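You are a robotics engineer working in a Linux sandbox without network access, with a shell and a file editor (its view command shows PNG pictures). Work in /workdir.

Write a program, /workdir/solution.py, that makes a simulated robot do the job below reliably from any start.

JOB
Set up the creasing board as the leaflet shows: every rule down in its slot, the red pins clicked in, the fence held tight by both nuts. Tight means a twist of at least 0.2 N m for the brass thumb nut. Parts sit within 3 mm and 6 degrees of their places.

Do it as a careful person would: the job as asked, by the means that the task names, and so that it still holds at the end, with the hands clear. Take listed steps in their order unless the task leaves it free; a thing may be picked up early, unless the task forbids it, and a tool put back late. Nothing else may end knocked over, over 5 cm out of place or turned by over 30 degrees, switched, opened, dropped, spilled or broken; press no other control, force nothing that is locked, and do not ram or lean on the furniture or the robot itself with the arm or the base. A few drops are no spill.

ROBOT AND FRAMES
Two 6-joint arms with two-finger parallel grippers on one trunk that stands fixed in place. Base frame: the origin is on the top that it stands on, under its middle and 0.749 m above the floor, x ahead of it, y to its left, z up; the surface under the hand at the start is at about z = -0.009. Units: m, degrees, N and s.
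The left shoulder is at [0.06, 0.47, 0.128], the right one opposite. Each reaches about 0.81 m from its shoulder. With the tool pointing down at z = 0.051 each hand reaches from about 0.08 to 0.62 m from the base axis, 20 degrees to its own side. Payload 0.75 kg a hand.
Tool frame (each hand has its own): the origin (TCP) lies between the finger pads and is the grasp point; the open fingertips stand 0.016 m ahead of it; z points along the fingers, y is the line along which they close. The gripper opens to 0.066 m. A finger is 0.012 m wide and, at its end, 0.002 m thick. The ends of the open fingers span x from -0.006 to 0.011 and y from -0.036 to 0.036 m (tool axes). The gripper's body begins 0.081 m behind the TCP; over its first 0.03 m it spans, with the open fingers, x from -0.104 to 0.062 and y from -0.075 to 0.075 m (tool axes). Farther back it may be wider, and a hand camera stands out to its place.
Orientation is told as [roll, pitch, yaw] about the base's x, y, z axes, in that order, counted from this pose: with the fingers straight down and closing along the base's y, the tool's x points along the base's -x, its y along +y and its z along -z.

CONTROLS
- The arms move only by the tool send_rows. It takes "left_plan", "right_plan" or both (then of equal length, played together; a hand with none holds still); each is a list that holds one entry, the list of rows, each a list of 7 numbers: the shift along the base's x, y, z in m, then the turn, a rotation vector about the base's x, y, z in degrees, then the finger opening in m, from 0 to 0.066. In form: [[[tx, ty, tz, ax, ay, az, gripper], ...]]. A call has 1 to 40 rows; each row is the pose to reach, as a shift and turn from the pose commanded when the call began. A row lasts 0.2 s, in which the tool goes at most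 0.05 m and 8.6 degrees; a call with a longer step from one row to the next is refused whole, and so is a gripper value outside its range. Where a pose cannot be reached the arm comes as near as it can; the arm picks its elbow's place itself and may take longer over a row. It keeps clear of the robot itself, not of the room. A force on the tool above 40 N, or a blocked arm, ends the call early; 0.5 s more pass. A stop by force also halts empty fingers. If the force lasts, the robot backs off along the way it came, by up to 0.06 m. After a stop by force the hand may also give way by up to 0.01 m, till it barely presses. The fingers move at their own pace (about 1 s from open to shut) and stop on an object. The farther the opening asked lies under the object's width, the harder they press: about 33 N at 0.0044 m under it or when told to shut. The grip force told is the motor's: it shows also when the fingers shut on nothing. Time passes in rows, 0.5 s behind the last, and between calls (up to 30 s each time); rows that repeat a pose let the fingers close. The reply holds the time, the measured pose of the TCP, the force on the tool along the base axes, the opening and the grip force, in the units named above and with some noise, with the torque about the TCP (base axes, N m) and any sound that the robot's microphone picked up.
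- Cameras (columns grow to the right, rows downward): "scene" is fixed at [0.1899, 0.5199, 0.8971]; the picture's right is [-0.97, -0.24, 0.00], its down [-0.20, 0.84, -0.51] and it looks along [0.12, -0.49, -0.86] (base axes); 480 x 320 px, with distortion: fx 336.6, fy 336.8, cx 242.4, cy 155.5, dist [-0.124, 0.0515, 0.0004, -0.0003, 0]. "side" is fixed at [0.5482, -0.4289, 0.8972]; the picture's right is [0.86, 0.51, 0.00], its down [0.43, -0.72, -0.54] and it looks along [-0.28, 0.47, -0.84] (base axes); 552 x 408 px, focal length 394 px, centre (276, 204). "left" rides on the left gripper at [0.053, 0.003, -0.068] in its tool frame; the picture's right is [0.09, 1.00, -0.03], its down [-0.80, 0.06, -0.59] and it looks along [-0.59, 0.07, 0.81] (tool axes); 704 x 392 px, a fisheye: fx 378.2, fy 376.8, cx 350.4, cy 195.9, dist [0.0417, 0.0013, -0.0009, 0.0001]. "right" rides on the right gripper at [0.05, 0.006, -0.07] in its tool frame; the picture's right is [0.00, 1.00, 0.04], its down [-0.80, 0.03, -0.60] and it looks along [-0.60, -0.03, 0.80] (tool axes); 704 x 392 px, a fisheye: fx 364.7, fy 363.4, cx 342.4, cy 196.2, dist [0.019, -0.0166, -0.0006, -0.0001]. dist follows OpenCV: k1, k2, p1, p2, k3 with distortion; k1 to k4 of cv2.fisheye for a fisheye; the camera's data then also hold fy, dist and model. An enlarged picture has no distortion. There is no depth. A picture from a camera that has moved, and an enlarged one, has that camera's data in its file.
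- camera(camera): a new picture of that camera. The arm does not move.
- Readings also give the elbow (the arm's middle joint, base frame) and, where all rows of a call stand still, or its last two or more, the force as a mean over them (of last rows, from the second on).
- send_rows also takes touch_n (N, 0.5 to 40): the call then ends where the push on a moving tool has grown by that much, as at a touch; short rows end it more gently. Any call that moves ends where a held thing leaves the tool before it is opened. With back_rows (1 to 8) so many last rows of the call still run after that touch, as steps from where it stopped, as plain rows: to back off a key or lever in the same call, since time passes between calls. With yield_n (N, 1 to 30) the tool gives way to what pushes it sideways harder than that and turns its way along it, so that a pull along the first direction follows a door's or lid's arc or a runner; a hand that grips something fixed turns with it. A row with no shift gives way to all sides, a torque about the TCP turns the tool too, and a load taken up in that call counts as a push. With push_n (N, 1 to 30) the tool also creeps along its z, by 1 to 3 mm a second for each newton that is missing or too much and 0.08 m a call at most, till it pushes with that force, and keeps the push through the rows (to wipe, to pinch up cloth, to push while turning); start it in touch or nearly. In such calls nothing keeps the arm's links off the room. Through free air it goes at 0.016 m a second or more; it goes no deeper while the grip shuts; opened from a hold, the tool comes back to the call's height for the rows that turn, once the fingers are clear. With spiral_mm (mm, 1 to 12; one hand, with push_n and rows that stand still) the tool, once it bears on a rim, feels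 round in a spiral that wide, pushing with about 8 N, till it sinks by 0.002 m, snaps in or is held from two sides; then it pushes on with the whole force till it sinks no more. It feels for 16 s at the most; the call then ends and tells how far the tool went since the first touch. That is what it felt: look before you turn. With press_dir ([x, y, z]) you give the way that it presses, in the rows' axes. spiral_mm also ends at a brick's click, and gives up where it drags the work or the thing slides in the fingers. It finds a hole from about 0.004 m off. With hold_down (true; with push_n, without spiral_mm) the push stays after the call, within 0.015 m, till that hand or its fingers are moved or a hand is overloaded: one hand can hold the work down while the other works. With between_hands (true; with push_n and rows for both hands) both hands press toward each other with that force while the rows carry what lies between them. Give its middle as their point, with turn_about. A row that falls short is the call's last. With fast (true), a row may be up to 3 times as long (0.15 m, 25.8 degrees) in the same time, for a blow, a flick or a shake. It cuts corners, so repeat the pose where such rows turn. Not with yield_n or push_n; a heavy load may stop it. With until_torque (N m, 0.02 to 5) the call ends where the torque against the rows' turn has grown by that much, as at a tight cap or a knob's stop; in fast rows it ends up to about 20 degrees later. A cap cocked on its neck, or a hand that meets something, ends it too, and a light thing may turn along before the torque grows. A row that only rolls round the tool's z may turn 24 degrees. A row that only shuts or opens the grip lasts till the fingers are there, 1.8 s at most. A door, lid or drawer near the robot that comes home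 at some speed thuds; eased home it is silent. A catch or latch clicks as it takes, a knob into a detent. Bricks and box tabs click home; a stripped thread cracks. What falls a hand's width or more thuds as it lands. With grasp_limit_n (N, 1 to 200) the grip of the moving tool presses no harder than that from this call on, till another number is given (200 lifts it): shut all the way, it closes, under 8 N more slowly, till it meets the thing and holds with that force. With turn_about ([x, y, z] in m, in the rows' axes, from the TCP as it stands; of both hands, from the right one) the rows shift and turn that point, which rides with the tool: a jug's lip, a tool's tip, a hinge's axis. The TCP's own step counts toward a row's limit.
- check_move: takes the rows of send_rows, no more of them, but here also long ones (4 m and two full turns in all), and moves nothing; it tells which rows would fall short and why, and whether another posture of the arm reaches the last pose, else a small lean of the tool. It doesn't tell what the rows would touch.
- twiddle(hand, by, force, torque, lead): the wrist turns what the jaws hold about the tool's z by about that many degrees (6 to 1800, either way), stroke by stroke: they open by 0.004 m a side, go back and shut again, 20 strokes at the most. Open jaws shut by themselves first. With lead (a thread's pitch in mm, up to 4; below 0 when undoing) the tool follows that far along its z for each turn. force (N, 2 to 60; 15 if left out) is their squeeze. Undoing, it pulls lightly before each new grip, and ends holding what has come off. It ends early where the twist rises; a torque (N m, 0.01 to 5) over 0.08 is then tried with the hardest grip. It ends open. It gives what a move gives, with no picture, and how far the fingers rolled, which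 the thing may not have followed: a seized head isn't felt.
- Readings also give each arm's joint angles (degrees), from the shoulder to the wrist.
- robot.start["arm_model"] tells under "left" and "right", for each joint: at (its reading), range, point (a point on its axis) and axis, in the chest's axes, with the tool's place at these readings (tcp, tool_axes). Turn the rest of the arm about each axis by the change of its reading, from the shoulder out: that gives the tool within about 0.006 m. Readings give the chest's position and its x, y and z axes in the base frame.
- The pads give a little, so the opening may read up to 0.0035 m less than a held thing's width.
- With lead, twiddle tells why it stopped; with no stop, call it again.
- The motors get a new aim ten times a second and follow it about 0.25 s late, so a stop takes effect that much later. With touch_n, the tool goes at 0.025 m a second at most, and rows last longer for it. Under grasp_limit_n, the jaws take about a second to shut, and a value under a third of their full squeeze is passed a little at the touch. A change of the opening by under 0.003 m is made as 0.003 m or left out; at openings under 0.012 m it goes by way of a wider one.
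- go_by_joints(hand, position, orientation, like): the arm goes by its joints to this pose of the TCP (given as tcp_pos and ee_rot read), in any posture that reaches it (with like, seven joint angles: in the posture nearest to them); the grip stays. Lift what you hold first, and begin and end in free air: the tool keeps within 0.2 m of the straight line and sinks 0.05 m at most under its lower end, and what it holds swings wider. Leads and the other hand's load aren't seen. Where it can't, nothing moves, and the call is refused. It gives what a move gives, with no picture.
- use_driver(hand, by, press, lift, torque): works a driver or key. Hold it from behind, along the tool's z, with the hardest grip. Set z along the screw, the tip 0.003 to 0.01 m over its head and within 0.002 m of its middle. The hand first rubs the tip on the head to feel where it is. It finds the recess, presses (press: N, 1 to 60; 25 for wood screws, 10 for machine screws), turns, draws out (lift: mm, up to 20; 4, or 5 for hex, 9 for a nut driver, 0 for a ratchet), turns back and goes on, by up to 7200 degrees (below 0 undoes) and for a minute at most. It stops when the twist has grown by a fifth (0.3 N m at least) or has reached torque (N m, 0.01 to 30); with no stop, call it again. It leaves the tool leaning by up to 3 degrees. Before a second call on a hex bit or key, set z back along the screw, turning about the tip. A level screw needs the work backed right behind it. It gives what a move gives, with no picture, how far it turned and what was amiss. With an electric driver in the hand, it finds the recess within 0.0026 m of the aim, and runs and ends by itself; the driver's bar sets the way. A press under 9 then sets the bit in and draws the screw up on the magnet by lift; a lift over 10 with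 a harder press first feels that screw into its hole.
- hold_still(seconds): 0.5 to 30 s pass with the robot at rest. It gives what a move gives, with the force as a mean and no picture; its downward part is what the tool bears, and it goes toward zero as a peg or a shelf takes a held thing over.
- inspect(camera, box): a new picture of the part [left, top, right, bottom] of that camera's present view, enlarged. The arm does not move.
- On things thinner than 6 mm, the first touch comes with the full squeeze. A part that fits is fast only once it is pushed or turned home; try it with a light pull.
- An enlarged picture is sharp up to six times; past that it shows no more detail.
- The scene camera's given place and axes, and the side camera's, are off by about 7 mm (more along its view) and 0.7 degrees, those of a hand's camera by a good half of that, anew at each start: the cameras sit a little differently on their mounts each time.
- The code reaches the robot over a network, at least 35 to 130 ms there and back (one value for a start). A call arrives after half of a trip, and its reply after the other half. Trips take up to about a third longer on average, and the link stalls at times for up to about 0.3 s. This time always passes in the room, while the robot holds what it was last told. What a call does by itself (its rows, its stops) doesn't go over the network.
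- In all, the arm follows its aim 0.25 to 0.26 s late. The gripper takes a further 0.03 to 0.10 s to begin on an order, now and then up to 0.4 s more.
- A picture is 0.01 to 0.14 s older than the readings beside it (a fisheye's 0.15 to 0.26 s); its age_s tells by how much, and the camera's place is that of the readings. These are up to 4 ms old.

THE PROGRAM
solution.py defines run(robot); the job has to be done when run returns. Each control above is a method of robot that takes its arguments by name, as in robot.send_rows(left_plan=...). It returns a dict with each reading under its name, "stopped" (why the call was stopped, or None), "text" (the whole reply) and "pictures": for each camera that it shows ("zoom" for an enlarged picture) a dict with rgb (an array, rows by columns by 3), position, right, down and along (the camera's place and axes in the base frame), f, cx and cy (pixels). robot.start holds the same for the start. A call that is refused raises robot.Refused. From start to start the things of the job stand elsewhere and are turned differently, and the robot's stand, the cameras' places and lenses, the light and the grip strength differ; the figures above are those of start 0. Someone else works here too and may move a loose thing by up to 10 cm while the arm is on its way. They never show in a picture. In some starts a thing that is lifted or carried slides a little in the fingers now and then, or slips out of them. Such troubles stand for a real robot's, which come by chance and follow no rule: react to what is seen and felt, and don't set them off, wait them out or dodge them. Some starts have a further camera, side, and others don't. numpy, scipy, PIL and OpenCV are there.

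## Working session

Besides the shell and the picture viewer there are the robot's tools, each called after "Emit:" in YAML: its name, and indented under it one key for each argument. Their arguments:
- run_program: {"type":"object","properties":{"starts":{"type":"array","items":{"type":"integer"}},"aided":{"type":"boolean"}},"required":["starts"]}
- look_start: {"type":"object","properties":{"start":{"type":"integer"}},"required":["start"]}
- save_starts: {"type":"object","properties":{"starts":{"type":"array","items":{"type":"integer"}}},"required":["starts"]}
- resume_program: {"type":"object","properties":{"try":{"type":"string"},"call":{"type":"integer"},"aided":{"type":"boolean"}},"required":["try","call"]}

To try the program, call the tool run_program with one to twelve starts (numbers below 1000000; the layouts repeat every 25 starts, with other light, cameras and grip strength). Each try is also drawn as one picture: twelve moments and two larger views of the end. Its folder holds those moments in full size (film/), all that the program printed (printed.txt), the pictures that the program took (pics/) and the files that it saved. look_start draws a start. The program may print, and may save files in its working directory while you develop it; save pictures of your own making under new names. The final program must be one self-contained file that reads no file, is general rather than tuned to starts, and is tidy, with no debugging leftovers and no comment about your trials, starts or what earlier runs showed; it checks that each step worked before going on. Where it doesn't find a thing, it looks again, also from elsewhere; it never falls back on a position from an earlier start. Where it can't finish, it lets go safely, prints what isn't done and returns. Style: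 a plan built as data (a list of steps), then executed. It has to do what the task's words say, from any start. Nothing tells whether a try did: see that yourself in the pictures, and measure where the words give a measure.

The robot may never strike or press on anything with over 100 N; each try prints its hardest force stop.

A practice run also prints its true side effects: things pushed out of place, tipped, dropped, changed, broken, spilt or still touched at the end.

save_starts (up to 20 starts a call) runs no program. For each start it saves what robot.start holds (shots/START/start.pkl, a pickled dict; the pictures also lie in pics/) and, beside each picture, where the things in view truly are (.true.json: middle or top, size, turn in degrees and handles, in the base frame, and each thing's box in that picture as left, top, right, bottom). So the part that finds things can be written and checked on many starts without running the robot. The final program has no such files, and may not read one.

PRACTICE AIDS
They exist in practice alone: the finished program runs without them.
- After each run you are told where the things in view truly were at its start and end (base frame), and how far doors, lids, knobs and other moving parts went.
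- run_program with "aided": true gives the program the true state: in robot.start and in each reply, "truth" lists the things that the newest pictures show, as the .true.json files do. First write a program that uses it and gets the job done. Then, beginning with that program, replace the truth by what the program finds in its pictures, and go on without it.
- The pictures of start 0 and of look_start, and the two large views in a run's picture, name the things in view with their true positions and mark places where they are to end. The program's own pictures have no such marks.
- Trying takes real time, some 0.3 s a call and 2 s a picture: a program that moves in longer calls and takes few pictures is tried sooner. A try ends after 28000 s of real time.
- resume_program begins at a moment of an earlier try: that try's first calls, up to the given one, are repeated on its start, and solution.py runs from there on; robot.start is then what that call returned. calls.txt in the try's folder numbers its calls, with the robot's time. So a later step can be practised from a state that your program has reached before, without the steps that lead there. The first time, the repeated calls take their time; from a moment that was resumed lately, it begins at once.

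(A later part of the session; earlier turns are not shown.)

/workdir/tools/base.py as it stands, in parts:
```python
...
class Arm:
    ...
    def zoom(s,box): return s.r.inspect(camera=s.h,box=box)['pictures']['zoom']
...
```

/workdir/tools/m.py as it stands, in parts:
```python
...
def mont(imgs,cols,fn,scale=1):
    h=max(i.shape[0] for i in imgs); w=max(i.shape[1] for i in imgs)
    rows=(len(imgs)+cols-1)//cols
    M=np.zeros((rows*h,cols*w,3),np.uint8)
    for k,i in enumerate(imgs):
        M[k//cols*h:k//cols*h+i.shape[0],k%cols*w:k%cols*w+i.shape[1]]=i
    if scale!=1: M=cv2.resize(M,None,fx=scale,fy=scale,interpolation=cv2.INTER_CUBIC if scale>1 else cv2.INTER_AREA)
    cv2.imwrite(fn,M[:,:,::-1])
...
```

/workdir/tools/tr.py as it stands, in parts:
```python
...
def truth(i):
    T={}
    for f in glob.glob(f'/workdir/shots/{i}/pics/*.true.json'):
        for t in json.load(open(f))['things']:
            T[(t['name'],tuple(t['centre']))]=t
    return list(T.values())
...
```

```bash
cd /workdir && ls -la . tools runs shots | head -120 && cat tools/base.py tools/cam.py
```

```text
.:
total 44
drwxr-xr-x  8 agent agent 4096 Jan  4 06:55 .
drwxr-xr-x 22 root  root  4096 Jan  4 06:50 ..
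drwxr-xr-x  2 agent agent 4096 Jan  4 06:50 pics
drwxr-xr-x 13 agent agent 4096 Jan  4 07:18 runs
drwxr-xr-x 33 agent agent 4096 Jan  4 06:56 shots
-rw-r--r--  1 agent agent 4239 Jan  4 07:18 solution.py
drwxr-xr-x  3 agent agent 4096 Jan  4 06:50 start0
drwxr-xr-x  2 agent agent 4096 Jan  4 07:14 tools
drwxr-xr-x  2 agent agent 4096 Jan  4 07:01 v

runs:
total 52
drwxr-xr-x 13 agent agent 4096 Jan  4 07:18 .
drwxr-xr-x  8 agent agent 4096 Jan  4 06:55 ..
drwxr-xr-x  3 agent agent 4096 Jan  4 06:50 003_start5
drwxr-xr-x  4 agent agent 4096 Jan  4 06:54 004_start3
drwxr-xr-x  4 agent agent 4096 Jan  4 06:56 005_start3
drwxr-xr-x  4 agent agent 4096 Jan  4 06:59 007_start1
drwxr-xr-x  4 agent agent 4096 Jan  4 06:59 007_start20
drwxr-xr-x  4 agent agent 4096 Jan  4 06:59 007_start3
drwxr-xr-x  4 agent agent 4096 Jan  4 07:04 008_start2
drwxr-xr-x  4 agent agent 4096 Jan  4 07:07 009_start14
drwxr-xr-x  4 agent agent 4096 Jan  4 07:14 010_start14
drwxr-xr-x  4 agent agent 4096 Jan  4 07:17 011_start14
drwxr-xr-x  4 agent agent 4096 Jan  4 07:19 012_start16

shots:
total 132
drwxr-xr-x 33 agent agent 4096 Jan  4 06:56 .
drwxr-xr-x  8 agent agent 4096 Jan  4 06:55 ..
drwxr-xr-x  3 agent agent 4096 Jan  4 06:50 0
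drwxr-xr-x  3 agent agent 4096 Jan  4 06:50 1
drwxr-xr-x  3 agent agent 4096 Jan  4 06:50 10
drwxr-xr-x  3 agent agent 4096 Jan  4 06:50 11
drwxr-xr-x  3 agent agent 4096 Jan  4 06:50 12
drwxr-xr-x  3 agent agent 4096 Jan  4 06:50 13
drwxr-xr-x  3 agent agent 4096 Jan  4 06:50 14
drwxr-xr-x  3 agent agent 4096 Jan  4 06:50 15
drwxr-xr-x  3 agent agent 4096 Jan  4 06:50 16
drwxr-xr-x  3 agent agent 4096 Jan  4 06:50 17
drwxr-xr-x  3 agent agent 4096 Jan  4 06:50 18
drwxr-xr-x  3 agent agent 4096 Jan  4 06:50 19
drwxr-xr-x  3 agent agent 4096 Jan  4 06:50 2
drwxr-xr-x  3 agent agent 4096 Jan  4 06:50 20
drwxr-xr-x  3 agent agent 4096 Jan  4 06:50 21
drwxr-xr-x  3 agent agent 4096 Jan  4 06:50 22
drwxr-xr-x  3 agent agent 4096 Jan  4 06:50 23
drwxr-xr-x  3 agent agent 4096 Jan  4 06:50 24
drwxr-xr-x  3 agent agent 4096 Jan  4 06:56 25
drwxr-xr-x  3 agent agent 4096 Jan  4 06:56 26
drwxr-xr-x  3 agent agent 4096 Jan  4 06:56 27
drwxr-xr-x  3 agent agent 4096 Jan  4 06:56 28
drwxr-xr-x  3 agent agent 4096 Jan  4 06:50 3
drwxr-xr-x  3 agent agent 4096 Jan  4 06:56 39
drwxr-xr-x  3 agent agent 4096 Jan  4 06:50 4
drwxr-xr-x  3 agent agent 4096 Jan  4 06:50 5
drwxr-xr-x  3 agent agent 4096 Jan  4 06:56 50
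drwxr-xr-x  3 agent agent 4096 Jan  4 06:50 6
drwxr-xr-x  3 agent agent 4096 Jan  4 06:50 7
drwxr-xr-x  3 agent agent 4096 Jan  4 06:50 8
drwxr-xr-x  3 agent agent 4096 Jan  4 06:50 9

tools:
total 40
drwxr-xr-x 2 agent agent 4096 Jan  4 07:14 .
drwxr-xr-x 8 agent agent 4096 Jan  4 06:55 ..
-rw-r--r-- 1 agent agent 1352 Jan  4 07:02 am.py
-rw-r--r-- 1 agent agent 3559 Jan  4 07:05 base.py
-rw-r--r-- 1 agent agent 4572 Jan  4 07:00 bfit.py
-rw-r--r-- 1 agent agent 1286 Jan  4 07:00 cam.py
-rw-r--r-- 1 agent agent 1519 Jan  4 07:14 jj.py
-rw-r--r-- 1 agent agent 1503 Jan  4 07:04 m.py
-rw-r--r-- 1 agent agent  712 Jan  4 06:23 tr.py
import numpy as np, pickle, cv2
from scipy.spatial.transform import Rotation as Rot
R0=np.diag([-1.,1,-1])
def rot(v): return Rot.from_rotvec(np.radians(v)).as_matrix()
def rpy(a): return Rot.from_euler('xyz',a,degrees=True).as_matrix()@R0
class Rec:
    def __init__(s,robot): s.r=robot; s.log=[('start',{},robot.start)]; s.Refused=robot.Refused; s.start=robot.start
    def __getattr__(s,n):
        def f(**k):
            r=getattr(s.r,n)(**k); s.log.append((n,k,r)); return r
        return f
    def note(s,**k): s.log.append(('note',k,{}))
    def save(s): pickle.dump(s.log,open('log.pkl','wb'))
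class Arm:
    def __init__(s,robot,h):
        s.r=robot; s.h=h; s.read(robot.start); s.cp=s.p.copy(); s.cR=s.R.copy(); s.g=0.066
    def read(s,r):
        h=s.h; s.last=r
        s.p=np.array(r[h+'_tcp_pos']); s.R=rpy(r[h+'_ee_rot']); s.F=np.array(r[h+'_ft_force']); s.q=np.array(r[h+'_joint angles']); s.w=r[h+'_grip_width']
    def move(s,p=None,R=None,g=None,step=0.04,ang=8,hold=0,**k):
        p=s.cp if p is None else np.array(p,float); R=s.cR if R is None else R; g=s.g if g is None else g
        d=p-s.cp; w=np.degrees(Rot.from_matrix(R@s.cR.T).as_rotvec())
        n=int(max(1,np.ceil(np.linalg.norm(d)/step),np.ceil(np.linalg.norm(w)/ang)))
        rows=[[*(d*i/n),*(w*i/n),g] for i in range(1,n+1)]; rows+=[rows[-1]]*hold
        r=s.r.send_rows(**{s.h+'_plan':[np.array(rows).tolist()]},**k)
        s.cp=p; s.cR=R; s.g=g; s.read(r)
        if r['stopped']: print('STOP',r['stopped'])
        return r
    def pic(s): return s.r.camera(camera=s.h)['pictures'][s.h]
    def zoom(s,box): return s.r.inspect(camera=s.h,box=box)['pictures']['zoom']
    def say(s,t=''):
        print(t,s.h,'cmd',np.round(s.cp*1000,1),'err',np.round((s.p-s.cp)*1000,1),'rerr',np.round(np.degrees(Rot.from_matrix(s.R@s.cR.T).as_rotvec()),1),'F',s.F,'w',s.w,'q',s.q)
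SH={'left':np.array([0.06,0.47,0.128]),'right':np.array([0.06,-0.47,0.128])}
def ikq(h,p,R):
    """azimuth, upper-arm elevation, bend, roll, pitch, spin (deg), wrist distance"""
    w=p-0.2*R[:,2]-SH[h]; d=np.linalg.norm(w); az=np.arctan2(w[1],w[0])
    if d>0.605: return None
    a,b=0.3059,0.3
    bend=np.arccos((d*d-a*a-b*b)/(2*a*b)); el=np.arctan2(w[2],np.hypot(w[0],w[1]))+np.arctan2(b*np.sin(bend),a+b*np.cos(bend))
    F=Rot.from_euler('ZY',[az,bend-el]).as_matrix()
    M=F.T@R@np.array([[0,0,-1],[0,1,0],[1,0,0]]).T.T
    M=F.T@np.column_stack([R[:,2],R[:,1],-R[:,0]])
    r,pi,s=Rot.from_matrix(M).as_euler('XYX',degrees=True)
    sg=-1 if h=='left' else 1
    return np.array([sg*np.degrees(az),78.69-np.degrees(el),0,np.degrees(bend)+11.31,sg*r,pi,sg*s]),d
def fish(p,a,b):
    r=np.hypot(a,b); t=np.arctan(r); k=p['dist']; td=t*(1+k[0]*t**2+k[1]*t**4+k[2]*t**6+k[3]*t**8); s=td/max(r,1e-9)
    return p['cx']+p['f']*a*s,p['cy']+p['fy']*b*s
def vbox(p,a,b,s):
    l,y0=fish(p,a-s,b); r,y1=fish(p,a+s,b); y=(y0+y1)/2
    return [float(l),float(max(0,y-20)),float(r),float(y+20)]
def T(R=None,p=None):
    M=np.eye(4)
    if R is not None: M[:3,:3]=R
    if p is not None: M[:3,3]=p
    return M
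def fk(h,q):
    sg=-1 if h=='left' else 1
    M=T(rot([0,0,sg*q[0]]),SH[h]); F=[(M[:3,3],sg*M[:3,2])]
    M=M@T(rot([0,q[1],0])); F.append((M[:3,3],M[:3,1]))
    M=M@T(rot([0,q[2]-90,0]),[0.06,0,0.3]); F.append((M[:3,3],M[:3,1]))
    M=M@T(rot([sg*q[3],0,0]),[0.3,0,0]); F.append((M[:3,3],sg*M[:3,0]))
    M=M@T(rot([0,q[4],0])); F.append((M[:3,3],M[:3,1]))
    M=M@T(rot([sg*q[5],0,0]),[0.2,0,0]); F.append((M[:3,3],sg*M[:3,0]))
    return M@T(np.array([[0,0,1],[0,1,0],[-1,0,0]])),F
import numpy as np, cv2, pickle
from scipy.spatial.transform import Rotation as Rot
from scipy import ndimage as ndi
from scipy.optimize import least_squares
R0=np.diag([-1.,1,-1])
def rot(v): return Rot.from_rotvec(np.radians(v)).as_matrix()
def rpy(a): return Rot.from_euler('xyz',a,degrees=True).as_matrix()@R0
def T(R=None,p=None):
    M=np.eye(4)
    if R is not None: M[:3,:3]=R
    if p is not None: M[:3,3]=p
    return M
inv=np.linalg.inv
def ap(M,P): return np.asarray(P,float)@M[:3,:3].T+M[:3,3]
def tw(x): return T(Rot.from_rotvec(x[3:]).as_matrix(),x[:3])
def untw(M): return np.r_[M[:3,3],Rot.from_matrix(M[:3,:3]).as_rotvec()]
class Pic:
    def __init__(s,p):
        s.rgb=p['rgb']; s.f=p['f']; s.c=np.array([p['cx'],p['cy']])-0.5
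        s.T=T(Rot.from_matrix(np.column_stack([p['right'],p['down'],p['along']])).as_matrix(),p['position'])
    def px(s,Pc): return Pc[...,:2]/np.maximum(Pc[...,2:],1e-4)*s.f+s.c
    def ray(s,uv): 
        a=(np.asarray(uv,float)-s.c)/s.f; return np.concatenate([a,np.ones(a.shape[:-1]+(1,))],-1)
    def ortho(s,M,x0,x1,y0,y1,res):
        X,Y=np.meshgrid(np.arange(x0,x1,res),np.arange(y1,y0,-res))
        uv=s.px(ap(M,np.stack([X,Y,0*X],-1))).astype(np.float32)
        return cv2.remap(s.rgb,uv[...,0],uv[...,1],cv2.INTER_LINEAR)
```

```bash
cd /workdir && cat tools/bfit.py tools/am.py tools/jj.py tools/m.py tools/tr.py
```

```text
import sys; sys.path.insert(0,'tools')
from m import *
from cam import *
PAR=dict(cy=-20,cx=0,ly=50,mx=75,sy=74,w=1.3,d=1.2,c=1.0,el=72.5,em=45.5,es=17.5,hx=-114,hy1=20,hy2=-60,hr=3.2,hd=0.5,th=18,bx=135,by=125)
def model(q,cam):
    """points, tangents, wood-side normal (mm), kind"""
    P=[];Tn=[];N=[];K=[]
    def line(a,b,n,k,num):
        a=np.array(a,float);b=np.array(b,float)
        for t in (np.arange(num)+.5)/num: P.append(a+(b-a)*t);Tn.append((b-a)/np.linalg.norm(b-a));N.append(n);K.append(k)
    X,Y,Z=np.eye(3)
    slots=[((0,s*q['ly']),X,q['el'],24) for s in(1,-1)]+[((s*q['mx'],0),Y,q['em'],15) for s in(1,-1)]+[((s*q['mx'],t*q['sy']),Y,q['es'],8) for s in(1,-1) for t in(1,-1)]
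    for (x,y),u,l,num in slots:
        c=np.array([x+q['cx'],y+q['cy'],-q['d']]); v=np.cross(Z,u)
        for s in(1,-1):
            line(c+s*v*q['w']-u*(l-2),c+s*v*q['w']+u*(l-2),s*v,0,num)
            line(c+s*u*l-v*.3,c+s*u*l+v*.3,s*u,1,1)
    for hy in(q['hy1'],q['hy2']):
        for a in np.arange(12)*np.pi/6:
            n=np.array([np.cos(a),np.sin(a),0]);P.append(np.array([q['hx'],hy,-q['hd']])+n*q['hr']);Tn.append(np.cross(Z,n));N.append(n);K.append(2)
    for n,a,b in((X,q['bx'],q['by']),(-X,q['bx'],q['by']),(Y,q['by'],q['bx']),(-Y,q['by'],q['bx'])):
        v=np.cross(Z,n); out=cam@n>(135 if n[0] else 125); z=-q['th']*Z*out
        line(n*a-v*b+z,n*a+v*b+z,-n,3+out,30)
    P,Tn,N,K=map(np.array,(P,Tn,N,K))
    d=cam-P; slope=(d*N).sum(1)/d[:,2]
    return P/1000,Tn,N,K,slope
def measure(pic,img,M,P,Tn,N,rng,mask):
    Pc=ap(M,P); uv=pic.px(Pc); t=pic.px(ap(M,P+Tn*1e-4))-uv; t/=np.linalg.norm(t,axis=1,keepdims=True)+1e-12
    n=np.c_[-t[:,1],t[:,0]]; n*=np.sign(((pic.px(ap(M,P+N*1e-4))-uv)*n).sum(1))[:,None]
    s=np.arange(-rng-1,rng+1.01,0.5)
    g=uv[:,None,None]+s[None,:,None,None]*n[:,None,None]+np.array([-1,0,1])[None,None,:,None]*t[:,None,None]
    pr=ndi.map_coordinates(img,[g[...,1],g[...,0]],order=1,cval=np.nan).mean(2)
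    mk=ndi.map_coordinates(mask,[g[...,1],g[...,0]],order=0,cval=1).max((1,2))
    gr=np.nan_to_num(pr[:,2:]-pr[:,:-2]); i=gr.argmax(1); ok=(i>0)&(i<gr.shape[1]-1)&(mk==0)&(Pc[:,2]>0.02); i=np.clip(i,1,gr.shape[1]-2); r=np.arange(len(i))
    a,b,c=gr[r,i-1],gr[r,i],gr[r,i+1]; off=s[1:-1][i]+0.25*(a-c)/np.minimum(a-2*b+c,-1e-6)
    ok&=b>3
    return uv+n*off[:,None],n,ok
def prep(pic):
    f=pic.rgb.astype(np.float32); img=cv2.GaussianBlur(f[...,0]-0.8*f[...,2],(0,0),0.7)
    dark=((f.max(2)<75)&(f[...,0]-f[...,2]<18)).astype(np.uint8)
    mask=cv2.dilate(cv2.morphologyEx(dark,cv2.MORPH_OPEN,np.ones((15,15))),np.ones((15,15)))
    return img,mask
def fit(pic,M,q=PAR,rs=(14,8,4,2.5,2.5)):
    img,mask=prep(pic)
    for rng in rs:
        P,Tn,N,K,sl=model(q,inv(M)[:3,3]*1000)
        m,n,ok=measure(pic,img,M,P,Tn,N,rng,mask)
        if rng<4: ok&=~((K<3)&(sl>0.55))
        f=lambda x:((pic.px(ap(M@tw(x),P[ok]))-m[ok])*n[ok]).sum(1)
        r=least_squares(f,np.zeros(6),loss='cauchy',f_scale=rng/8,x_scale=1e-3); M=M@tw(r.x)
    return M,m,n,ok,r.fun
def coarse(pic,M):
    o=pic.ortho(M,-.18,.18,-.18,.18,0.001)[...,0].astype(np.float32)
    cl=cv2.morphologyEx(o,cv2.MORPH_CLOSE,np.ones((7,7))); d=cv2.GaussianBlur((cl-o)/(cl+30),(0,0),2)
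    P=model(PAR,np.array([0,0,300.]))[0][:150]; best=(0,)
    for a in range(-6,7):
      for sc in (0.95,0.975,1,1.025,1.05):
        Q=ap(T(rot([0,0,a])),P)*sc; tp=np.zeros((280,280),np.float32); tp[np.round(140-Q[:,1]*1000).astype(int),np.round(140+Q[:,0]*1000).astype(int)]=1
        _,v,_,l=cv2.minMaxLoc(cv2.matchTemplate(d,tp,cv2.TM_CCORR))
        if v>best[0]: best=(v,Q+[(l[0]-40)/1000,(40-l[1])/1000,0])
    uv=pic.px(ap(M,best[1])); k=(abs(uv-352)<400).all(1)
    r=least_squares(lambda x:(pic.px(ap(M@tw(x),P))-uv)[k].ravel(),np.zeros(6))
    return M@tw(r.x)
if __name__=='__main__':
  out={}
  for s in(3,20,1):
    L=pickle.load(open(f'runs/007_start{s}/log.pkl','rb'))
    t=[t for t in L[0][2]['truth'] if t['name']=='creasing board'][0]
    B=T(rot([0,0,t['yaw']]),t['centre'][:2]+[t['foot_top_z'][0]+0.02]); D=[]
    for i,(n,k,r) in enumerate(L):
        if n=='inspect' and k['camera'] in('left','right'):
            pic=Pic(r['pictures']['zoom']); M,m,nn,ok,res=fit(pic,coarse(pic,inv(pic.T)@B))
            pic.rgb=None; rd={a:b for a,b in L[i-2][2].items() if a not in('truth','text')}
            D.append(dict(h=k['camera'],pic=pic,M=M,m=m,n=nn,ok=ok,rd=rd,cmd=L[i-1][1],B=B,res=np.median(abs(res))))
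    print([(int(d['ok'].sum()),round(float(d['res']),2)) for d in D[::3]]); out[s]=D
  pickle.dump(out,open('v/bfit.pkl','wb'))
import sys; sys.path.insert(0,'tools')
from bfit import *
from base import ikq,SH
np.set_printoptions(precision=2,suppress=True,linewidth=200)
out=pickle.load(open('v/bfit.pkl','rb'))
def fk(h,q):
    sg=-1 if h=='left' else 1
    M=T(rot([0,0,sg*q[0]]),SH[h]); F=[(M[:3,3],sg*M[:3,2])]
    M=M@T(rot([0,q[1],0])); F.append((M[:3,3],M[:3,1]))
    M=M@T(rot([0,q[2]-90,0]),[0.06,0,0.3]); F.append((M[:3,3],M[:3,1]))
    M=M@T(rot([sg*q[3],0,0]),[0.3,0,0]); F.append((M[:3,3],sg*M[:3,0]))
    M=M@T(rot([0,q[4],0])); F.append((M[:3,3],M[:3,1]))
    M=M@T(rot([sg*q[5],0,0]),[0.2,0,0]); F.append((M[:3,3],sg*M[:3,0]))
    return M@T(np.array([[0,0,1],[0,1,0],[-1,0,0]])),F
if __name__=='__main__':
 for s in out:
  for h in('left','right'):
    D=[d for d in out[s] if d['h']==h]
    X=[inv(T(rpy(d['rd'][h+'_ee_rot']),d['rd'][h+'_tcp_pos']))@d['pic'].T for d in D]
    x=np.array([untw(inv(X[0])@a) for a in X]); X=X[0]@tw(np.median(x,0))
    print(s,h,X[:3,3]*1000,'drift',x.std(0)*[1e3,1e3,1e3,57,57,57])
    E=[]
    for d in D:
        Tr=d['pic'].T@inv(X); Tt=d['B']@inv(d['M'])@inv(X); q=np.delete(ikq(h,Tr[:3,3],Tr[:3,:3])[0],2)
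        assert abs(fk(h,q)[0]-Tr).max()<1e-3
        E.append(np.r_[q,(Tt-Tr)[:3,3]*1000,np.degrees(untw(Tt@inv(Tr))[3:])])
    E=np.array(E); print(E.mean(0)[6:],E.std(0)[6:])
    if s==3 and h=='left': print(E[::2])
W=np.array([.12,.55,.12,.06,.12,.08])
class J:
    def __init__(s,robot,h,P):
        s.r=robot;s.h=h; s.read(robot.go_by_joints(hand=h,position=P,orientation=[0,0,0])); s.C=T(R0,P); s.qc=s.ik(s.C); s.c=s.qc-s.q; s.s=np.zeros(6)
    def ik(s,M): return np.delete(ikq(s.h,M[:3,3],M[:3,:3])[0],2)
    def read(s,r): s.M=T(rpy(r[s.h+'_ee_rot']),r[s.h+'_tcp_pos']); s.q=s.ik(s.M)
    def send(s,qs):
        rows=[]
        for q in qs:
            M=fk(s.h,q)[0]; rows.append([*(M-s.C)[:3,3],*np.degrees(Rot.from_matrix(M[:3,:3]@s.C[:3,:3].T).as_rotvec()),0.02])
        s.read(s.r.send_rows(**{s.h+'_plan':[np.array(rows).tolist()]})); s.C=M; s.qc=q
    def step(s,dq,n=1):
        sg=np.sign(dq); q0=s.q; qc=s.q+dq+s.c+sg*W
        n=max(n,int(abs(qc-s.qc).max()/2.5)+1)
        s.send([s.qc+(qc-s.qc)*(i+1)/n for i in range(n)])
        lag=s.qc-s.q; s.c=np.where(sg!=0,lag-sg*W,np.clip(s.c,lag-W,lag+W))
        s.r.note(dq=dq,q0=q0,q=s.q,qc=qc,h=s.h)
    def err(s,M): return np.r_[(M-s.M)[:3,3]*1000,np.degrees(Rot.from_matrix(M[:3,:3]@s.M[:3,:3].T).as_rotvec())]
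    def plan(s,M,tol,noise):
        e=s.err(M)/tol; A,F=fk(s.h,s.q); Jm=np.array([np.r_[np.cross(a,A[:3,3]-o)*17.45,a] for o,a in F]).T/tol[:,None]
        best=None
        for m in range(1,64):
            k=[j for j in range(6) if m>>j&1]; x=np.linalg.lstsq(Jm[:,k],e,rcond=None)[0]
            c=((Jm[:,k]@x-e)**2).sum()+((Jm[:,k]*noise)**2).sum()
            if best is None or c<best[0]: d=np.zeros(6); d[k]=x; best=(c,d)
        return best[1]
import pickle,sys,numpy as np,cv2
def mont(imgs,cols,fn,scale=1):
    h=max(i.shape[0] for i in imgs); w=max(i.shape[1] for i in imgs)
    rows=(len(imgs)+cols-1)//cols
    M=np.zeros((rows*h,cols*w,3),np.uint8)
    for k,i in enumerate(imgs):
        M[k//cols*h:k//cols*h+i.shape[0],k%cols*w:k%cols*w+i.shape[1]]=i
    if scale!=1: M=cv2.resize(M,None,fx=scale,fy=scale,interpolation=cv2.INTER_CUBIC if scale>1 else cv2.INTER_AREA)
    cv2.imwrite(fn,M[:,:,::-1])
def plot(panels,fn,w=1200,h=170):
    """panels: list of (title,[y arrays],x or None)"""
    cols=[(200,0,0),(0,140,0),(0,0,220),(200,120,0),(150,0,150),(0,150,150)]; ims=[]
    for pn in panels:
        t,ys=pn[:2]; im=np.full((h,w,3),255,np.uint8); lo=min(np.nanmin(y) for y in ys); hi=max(np.nanmax(y) for y in ys)+1e-9
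        st=10**np.floor(np.log10((hi-lo)/2)); st*=[1,2,5,10][int(np.searchsorted([1,2,5],(hi-lo)/st/7))]
        Y=lambda v:h-8-(v-lo)/(hi-lo)*(h-16)
        for g in np.arange(np.ceil(lo/st)*st,hi,st): cv2.line(im,(50,int(Y(g))),(w,int(Y(g))),(220,220,220)); cv2.putText(im,'%.4g'%g,(2,int(Y(g))+4),0,0.38,(0,0,0))
        for y,c in zip(ys,cols):
            x=np.arange(len(y)) if len(pn)<3 else np.array(pn[2]); X=55+(x-x.min())/(np.ptp(x)+1e-9)*(w-60)
            P=np.c_[X,Y(np.array(y))].astype(np.int32); cv2.polylines(im,[P],False,c,1,cv2.LINE_AA)
            for p in P: cv2.circle(im,tuple(map(int,p)),2,c,-1)
        cv2.putText(im,t,(60,14),0,0.5,(0,0,0)); im[-1]=0; ims.append(im)
    mont(ims,1,fn)
import json,glob
def truth(i):
    T={}
    for f in glob.glob(f'/workdir/shots/{i}/pics/*.true.json'):
        for t in json.load(open(f))['things']:
            T[(t['name'],tuple(t['centre']))]=t
    return list(T.values())
if __name__=='__main__':
  for i in range(25):
    print('---',i)
    T=truth(i)
    s=''
    for t in sorted(T,key=lambda t:t['name']):
        if 'creasing rule' in t['name']: continue
        s+=f"{t['name'].split()[-2][:5]}{t['name'].split()[-1]} {t['centre']} y{t['yaw']:.0f} t{t['tilt']}; "
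    print(s)
    print([ (t['name'][0],t['size'][0],t['tilt']) for t in T if 'creasing rule' in t['name']], [t['size'] for t in T if t['name'] in('creasing board','slotted rule holder')])
```

View /workdir/start0/pics/000_scene.png

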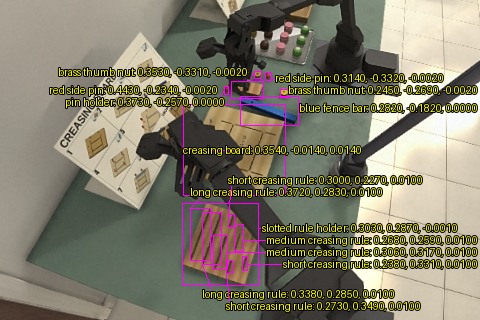

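View /workdir/start0/pics/000_side.png

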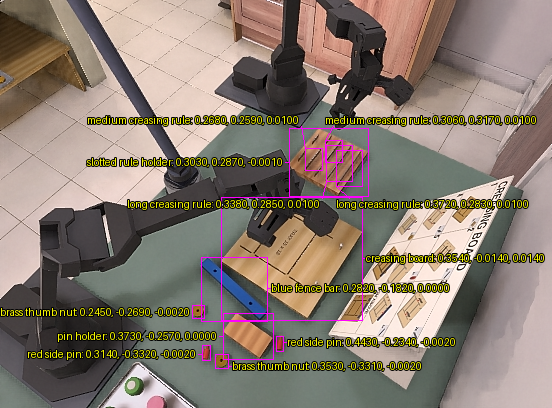

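```bash
cd /workdir && ls v runs/012_start16 runs/012_start16/pics && python3 -c "
import sys; sys.path.insert(0,'tools')
from tr import truth
import json
for t in truth(0): print(json.dumps(t))
"
```

```text
runs/012_start16:
calls.txt
film
film.png
log.pkl
pics
printed.txt
solution.py

runs/012_start16/pics:
000_left.json
000_left.png
000_right.json
000_right.png
000_scene.json
000_scene.png
000_side.json
000_side.png
005_left.json
005_left.png
018_zoom.json
018_zoom.png
019_zoom.json
019_zoom.png

v:
a.png
b.png
bfit.pkl
{"name": "creasing board", "centre": [0.354, -0.014, 0.014], "size": [0.27, 0.25, 0.045], "yaw": -94.0, "tilt": 0, "foot_top_z": [-0.009, 0.036], "box": [-67, -167, 252, 180]}
{"name": "long creasing rule", "centre": [0.372, 0.283, 0.01], "size": [0.144, 0.002, 0.024], "yaw": 87.0, "tilt": 4, "foot_top_z": [-0.002, 0.022], "box": [319, 56, 487, 99]}
{"name": "long creasing rule", "centre": [0.338, 0.285, 0.01], "size": [0.144, 0.002, 0.024], "yaw": 87.0, "tilt": 4, "foot_top_z": [-0.002, 0.022], "box": [324, 16, 501, 62]}
{"name": "medium creasing rule", "centre": [0.306, 0.317, 0.01], "size": [0.09, 0.002, 0.024], "yaw": 87.0, "tilt": 4, "foot_top_z": [-0.002, 0.022], "box": [405, -11, 516, 24]}
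{"name": "medium creasing rule", "centre": [0.268, 0.259, 0.01], "size": [0.09, 0.002, 0.024], "yaw": 87.0, "tilt": 4, "foot_top_z": [-0.002, 0.022], "box": [337, -67, 457, -39]}
{"name": "short creasing rule", "centre": [0.3, 0.227, 0.01], "size": [0.034, 0.002, 0.024], "yaw": 87.0, "tilt": 4, "foot_top_z": [-0.002, 0.022], "box": [326, -26, 372, -13]}
{"name": "short creasing rule", "centre": [0.273, 0.349, 0.01], "size": [0.034, 0.002, 0.024], "yaw": 87.0, "tilt": 4, "foot_top_z": [-0.002, 0.022], "box": [483, -33, 529, -15]}
{"name": "short creasing rule", "centre": [0.238, 0.331, 0.01], "size": [0.034, 0.002, 0.024], "yaw": 87.0, "tilt": 4, "foot_top_z": [-0.002, 0.022], "box": [469, -81, 518, -62]}
{"name": "short creasing rule", "centre": [0.234, 0.251, 0.01], "size": [0.034, 0.002, 0.024], "yaw": 87.0, "tilt": 4, "foot_top_z": [-0.002, 0.022], "box": [369, -107, 417, -92]}
{"name": "blue fence bar", "centre": [0.282, -0.182, 0.0], "size": [0.2, 0.024, 0.018], "yaw": -12.0, "tilt": 0, "foot_top_z": [-0.009, 0.009], "box": [-94, -161, 60, 90]}
{"name": "red side pin", "centre": [0.314, -0.332, -0.002], "size": [0.014, 0.014, 0.03], "yaw": 112.0, "tilt": 90, "foot_top_z": [-0.009, 0.005]}
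{"name": "brass thumb nut", "centre": [0.245, -0.269, -0.002], "size": [0.027, 0.027, 0.014], "yaw": 118.0, "tilt": 0, "foot_top_z": [-0.009, 0.005]}
{"name": "red side pin", "centre": [0.443, -0.234, -0.002], "size": [0.014, 0.014, 0.03], "yaw": 112.0, "tilt": 90, "foot_top_z": [-0.009, 0.005], "box": [-39, 103, -22, 121]}
{"name": "brass thumb nut", "centre": [0.353, -0.331, -0.002], "size": [0.027, 0.027, 0.014], "yaw": -168.0, "tilt": 0, "foot_top_z": [-0.009, 0.005], "box": [-89, 32, -71, 62]}
{"name": "slotted rule holder", "centre": [0.303, 0.287, -0.001], "size": [0.18, 0.17, 0.016], "yaw": -93.0, "tilt": 0, "foot_top_z": [-0.009, 0.007], "box": [296, -130, 579, 119]}
{"name": "pin holder", "centre": [0.373, -0.257, 0.0], "size": [0.05, 0.1, 0.018], "yaw": -93.0, "tilt": 180, "foot_top_z": [-0.009, 0.009], "box": [-90, -6, -8, 115]}
```

```bash
cd /workdir && cat > /tmp/reach.py <<'E'
import sys; sys.path.insert(0,'tools')
from tr import truth
import numpy as np
SL=np.array([.06,.47]);SR=np.array([.06,-.47])
for i in range(25):
    T=truth(i); b=[t for t in T if t['name']=='creasing board']
    if not b: print(i,'none'); continue
    b=b[0]; a=np.radians(b['yaw']); R=np.array([[np.cos(a),-np.sin(a)],[np.sin(a),np.cos(a)]]); c=np.array(b['centre'][:2])
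    W=lambda P:np.array(P)/1000@R.T+c
    d=lambda P,S:(np.linalg.norm(W(P)-S,axis=1)*1000-585).round().astype(int)
    sl=[(0,30),(0,-70),(75,-20),(-75,-20),(75,54),(-75,54),(75,-94),(-75,-94)]
    h=[t for t in T if t['name']=='slotted rule holder'][0]
    print(i,c,b['yaw'],'slotsL',d(sl,SL).max(),'pinL',d([(-115,20),(-115,-60)],SL),'R',d([(-115,20),(-115,-60)],SR),'studL',d([(62,102),(-62,102)],SL),'R',d([(62,102),(-62,102)],SR),'hold',h['centre'][:2],h['yaw'])
E
python3 /tmp/reach.py; cat runs/008_start2/printed.txt | head -5; ls runs/008_start2
```

```text
0 [ 0.354 -0.014] -94.0 slotsL 74 pinL [ -94 -147] R [69 39] studL [92  2] R [-35  64] hold [0.303, 0.287] -93.0
1 [0.341 0.054] -90.0 slotsL 9 pinL [-159 -212] R [121  91] studL [ 28 -63] R [ 15 115] hold [0.293, 0.312] -93.0
2 none
3 [0.224 0.033] -176.0 slotsL -42 pinL [ -56 -125] R [-20  48] studL [-31  -2] R [-173 -117] hold [0.28, 0.307] -97.0
4 [0.283 0.135] 1.0 slotsL -63 pinL [-250 -173] R [ 47 -31] studL [-219 -302] R [178 139] hold [0.379, 0.411] -77.0
5 [ 0.305 -0.014] 156.0 slotsL 50 pinL [62 21] R [-66  11] studL [-14  71] R [-170 -159] hold [0.429, 0.331] -118.0
6 [0.368 0.108] -95.0 slotsL -18 pinL [-165 -231] R [184 159] studL [  7 -68] R [ 64 170] hold [0.411, 0.393] -81.0
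7 [0.348 0.114] -86.0 slotsL -35 pinL [-201 -255] R [177 144] studL [ -16 -104] R [ 75 173] hold [0.294, 0.402] -93.0
8 [0.325 0.143] -86.0 slotsL -72 pinL [-237 -292] R [195 165] studL [ -53 -140] R [ 85 187] hold [0.32, 0.405] -88.0
calls.txt
film
film.png
log.pkl
pics
printed.txt
solution.pyTraceback (most recent call last):
  File "/tmp/reach.py", line 12, in <module>
    h=[t for t in T if t['name']=='slotted rule holder'][0]
      ~~~~~~~~~~~~~~~~~~~~~~~~~~~~~~~~~~~~~~~~~~~~~~~~~~^^^
IndexError: list index out of range
```

```bash
cd /workdir && python3 -c "
import sys; sys.path.insert(0,'tools')
from m import *
mont([cv2.imread('runs/012_start16/pics/%s.png'%n)[:,:,::-1] for n in ('018_zoom','019_zoom')],2,'v/a.png')"
```

```text
(no output)
```

View /workdir/v/a.png

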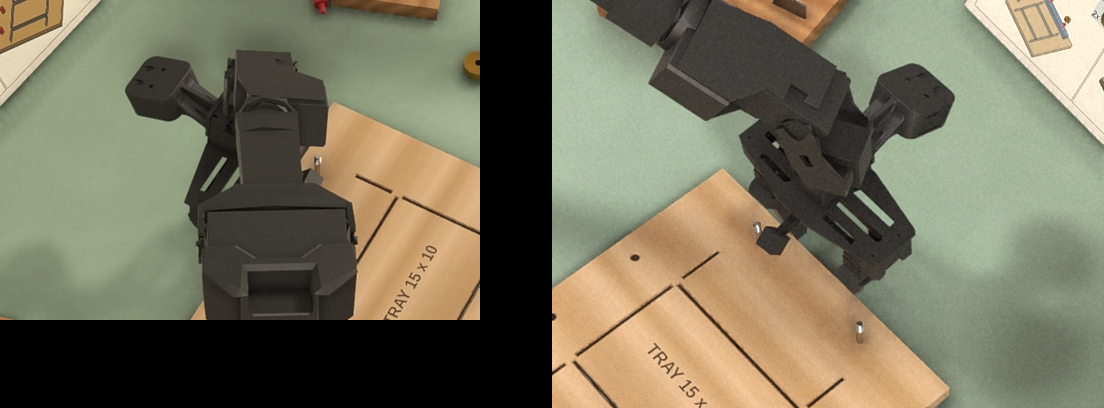

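```bash
cd /workdir && sed -i "s/h=\[t for t in T if t\['name'\]=='slotted rule holder'\]\[0\]/h=([t for t in T if t['name']=='slotted rule holder']+[dict(centre=[0,0],yaw=0)])[0]/" /tmp/reach.py && python3 /tmp/reach.py | tail -16; python3 - <<'E'
import pickle
for f in('runs/008_start2','runs/009_start14'):
    L=pickle.load(open(f+'/log.pkl','rb'))
    print([ (t['name'],t['centre'],t['yaw']) for t in L[0][2].get('truth',[]) if 'rule' not in t['name'] or 'holder' in t['name']])
E
```

```text
9 [0.271 0.107] -89.0 slotsL -73 pinL [-248 -295] R [144 122] studL [ -58 -153] R [ 20 128] hold [0, 0] 0
10 [0.371 0.054] -92.0 slotsL 27 pinL [-134 -192] R [136 105] studL [ 48 -37] R [ 31 130] hold [0.262, 0.324] -104.0
11 [0.335 0.093] -88.0 slotsL -26 pinL [-194 -247] R [153 123] studL [ -8 -98] R [ 46 147] hold [0.36, 0.366] -88.0
12 [0.28  0.106] -92.0 slotsL -67 pinL [-236 -289] R [147 127] studL [ -50 -140] R [ 17 127] hold [0, 0] 0
13 [0.259 0.124] 99.0 slotsL -79 pinL [-82 -57] R [-69 -23] studL [-272 -148] R [ 60 -57] hold [0.322, 0.442] -75.0
14 none
15 [0.377 0.056] -97.0 slotsL 28 pinL [-122 -186] R [143 117] studL [ 53 -24] R [ 26 131] hold [0.399, 0.361] -102.0
16 [0.282 0.114] -92.0 slotsL -73 pinL [-240 -294] R [155 135] studL [ -55 -144] R [ 25 135] hold [0.407, 0.43] -71.0
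17 [0.324 0.153] 93.0 slotsL -55 pinL [-85 -44] R [-20  24] studL [-280 -167] R [113  -5] hold [0.365, 0.436] -106.0
18 [0.306 0.086] -92.0 slotsL -37 pinL [-203 -257] R [138 114] studL [ -18 -107] R [ 15 122] hold [0, 0] 0
19 [0.307 0.121] 180.0 slotsL -69 pinL [ -68 -122] R [ 91 160] studL [-98 -38] R [-62  -7] hold [0.276, 0.409] -103.0
20 [0.304 0.059] -80.0 slotsL -17 pinL [-203 -235] R [105  68] studL [  -8 -114] R [ 17 108] hold [0.288, 0.369] -54.0
21 [0.379 0.076] -94.0 slotsL 14 pinL [-139 -202] R [160 132] studL [ 38 -41] R [ 48 151] hold [0.24, 0.341] -95.0
22 [0.326 0.101] -88.0 slotsL -38 pinL [-206 -259] R [157 128] studL [ -20 -110] R [ 47 149] hold [0, 0] 0
23 [0.329 0.167] -94.0 slotsL -89 pinL [-233 -300] R [222 201] studL [ -63 -135] R [ 91 202] hold [0, 0] 0
24 [0.371 0.091] -88.0 slotsL -2 pinL [-165 -222] R [166 133] studL [ 18 -68] R [ 67 164] hold [0.393, 0.386] -86.0
[]
[]
```

```bash
cd /workdir && df -h . | tail -1 && sed -n '/^def run/,$p' runs/007_start3/solution.py && cat runs/007_start3/calls.txt | head -5 | cut -c1-200; python3 -c "
import cv2,scipy,numpy,sys;print(cv2.__version__,scipy.__version__,numpy.__version__,sys.version)"
```

```text
/dev/vda        252G  2.1G   80G   3% /
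def run(robot):
    robot=Rec(robot)
    B=[t for t in robot.start['truth'] if t['name']=='creasing board'][0]; c=np.array(B['centre']); c[2]=B['foot_top_z'][0]+0.02
    L=Arm(robot,'left'); R=Arm(robot,'right')
    print(ikq('left',L.p,L.R),L.q,ikq('right',R.p,R.R),R.q)
    R.move([0.3,-0.35,0.25],R0); L.move([0.3,0.35,0.25],R0)
    rng=np.random.default_rng(1)
    for cam in ('scene','side'):
        p=robot.start['pictures'][cam]; d=c-p['position']; z=d@p['along']; u=p['cx']+p['f']*(d@p['right'])/z; v=p['cy']+p['f']*(d@p['down'])/z; h=0.2*p['f']/z
        robot.inspect(camera=cam,box=[u-h,v-h*.6,u+h,v+h*.6])
    for A in (L,R):
        home=A.cp.copy(); sg=1 if A.h=='left' else -1
        poses=[]
        while len(poses)<36:
            Rm=rot([0,0,-sg*50+rng.uniform(-130,130)])@rot([rng.uniform(-15,15),rng.uniform(-10,35),0])@R0
            hgt=rng.uniform(0.07,0.22)
            look=Rm@np.array([-0.3,0,0.95]); cam=c+np.r_[rng.uniform(-0.06,0.06,2),0]+look*(hgt+0.06)/look[2]
            p=cam-Rm@np.array([0.05,0,-0.07])
            k=ikq(A.h,p,Rm)
            if k is None or k[1]>0.585 or k[0][5]>115 or abs(k[0][6])>160 or p[0]<0.15 or p[0]>c[0]+0.09 or (p-0.2*Rm[:,2])[0]<0.14 or p[2]<c[2]+0.05: continue
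            poses.append((k[0][6],p,Rm))
        poses.sort(key=lambda t:t[0]); 
        poses=poses[18::2]+poses[::-1][0::2]+poses[0:18:2]
        for _,p,Rm in poses:
            A.move(p,Rm,hold=3); A.say()
            robot.note(h=A.h,cp=A.cp,cR=A.cR)
            A.zoom(vbox(robot.start['pictures'][A.h],0,-0.35,0.8))
        A.move(A.cp+[0,0,0.05]); A.move(home,R0)
    robot.save()
1 2.2 s send_rows
2 3.5 s send_rows
3 3.6 s inspect
4 3.8 s inspect
5 6.9 s send_rows
4.12.0 1.16.1 2.3.5 3.13.15 (main, Aug  5 2026, 12:25:43) [GCC 15.3.0]
```

```bash
cd /workdir && ls runs/007_start20/pics | sed -n 9,16p; python3 -c "
import sys,glob; sys.path.insert(0,'tools')
from m import *
fs=sorted(glob.glob('runs/007_start20/pics/*zoom.png'));gs=sorted(glob.glob('runs/007_start1/pics/*zoom.png'))
mont([cv2.imread(f)[:,:,::-1] for f in (fs[8],gs[50])],2,'v/a.png')"
```

```text
003_zoom.json
003_zoom.png
004_zoom.json
004_zoom.png
007_zoom.json
007_zoom.png
009_zoom.json
009_zoom.png
```

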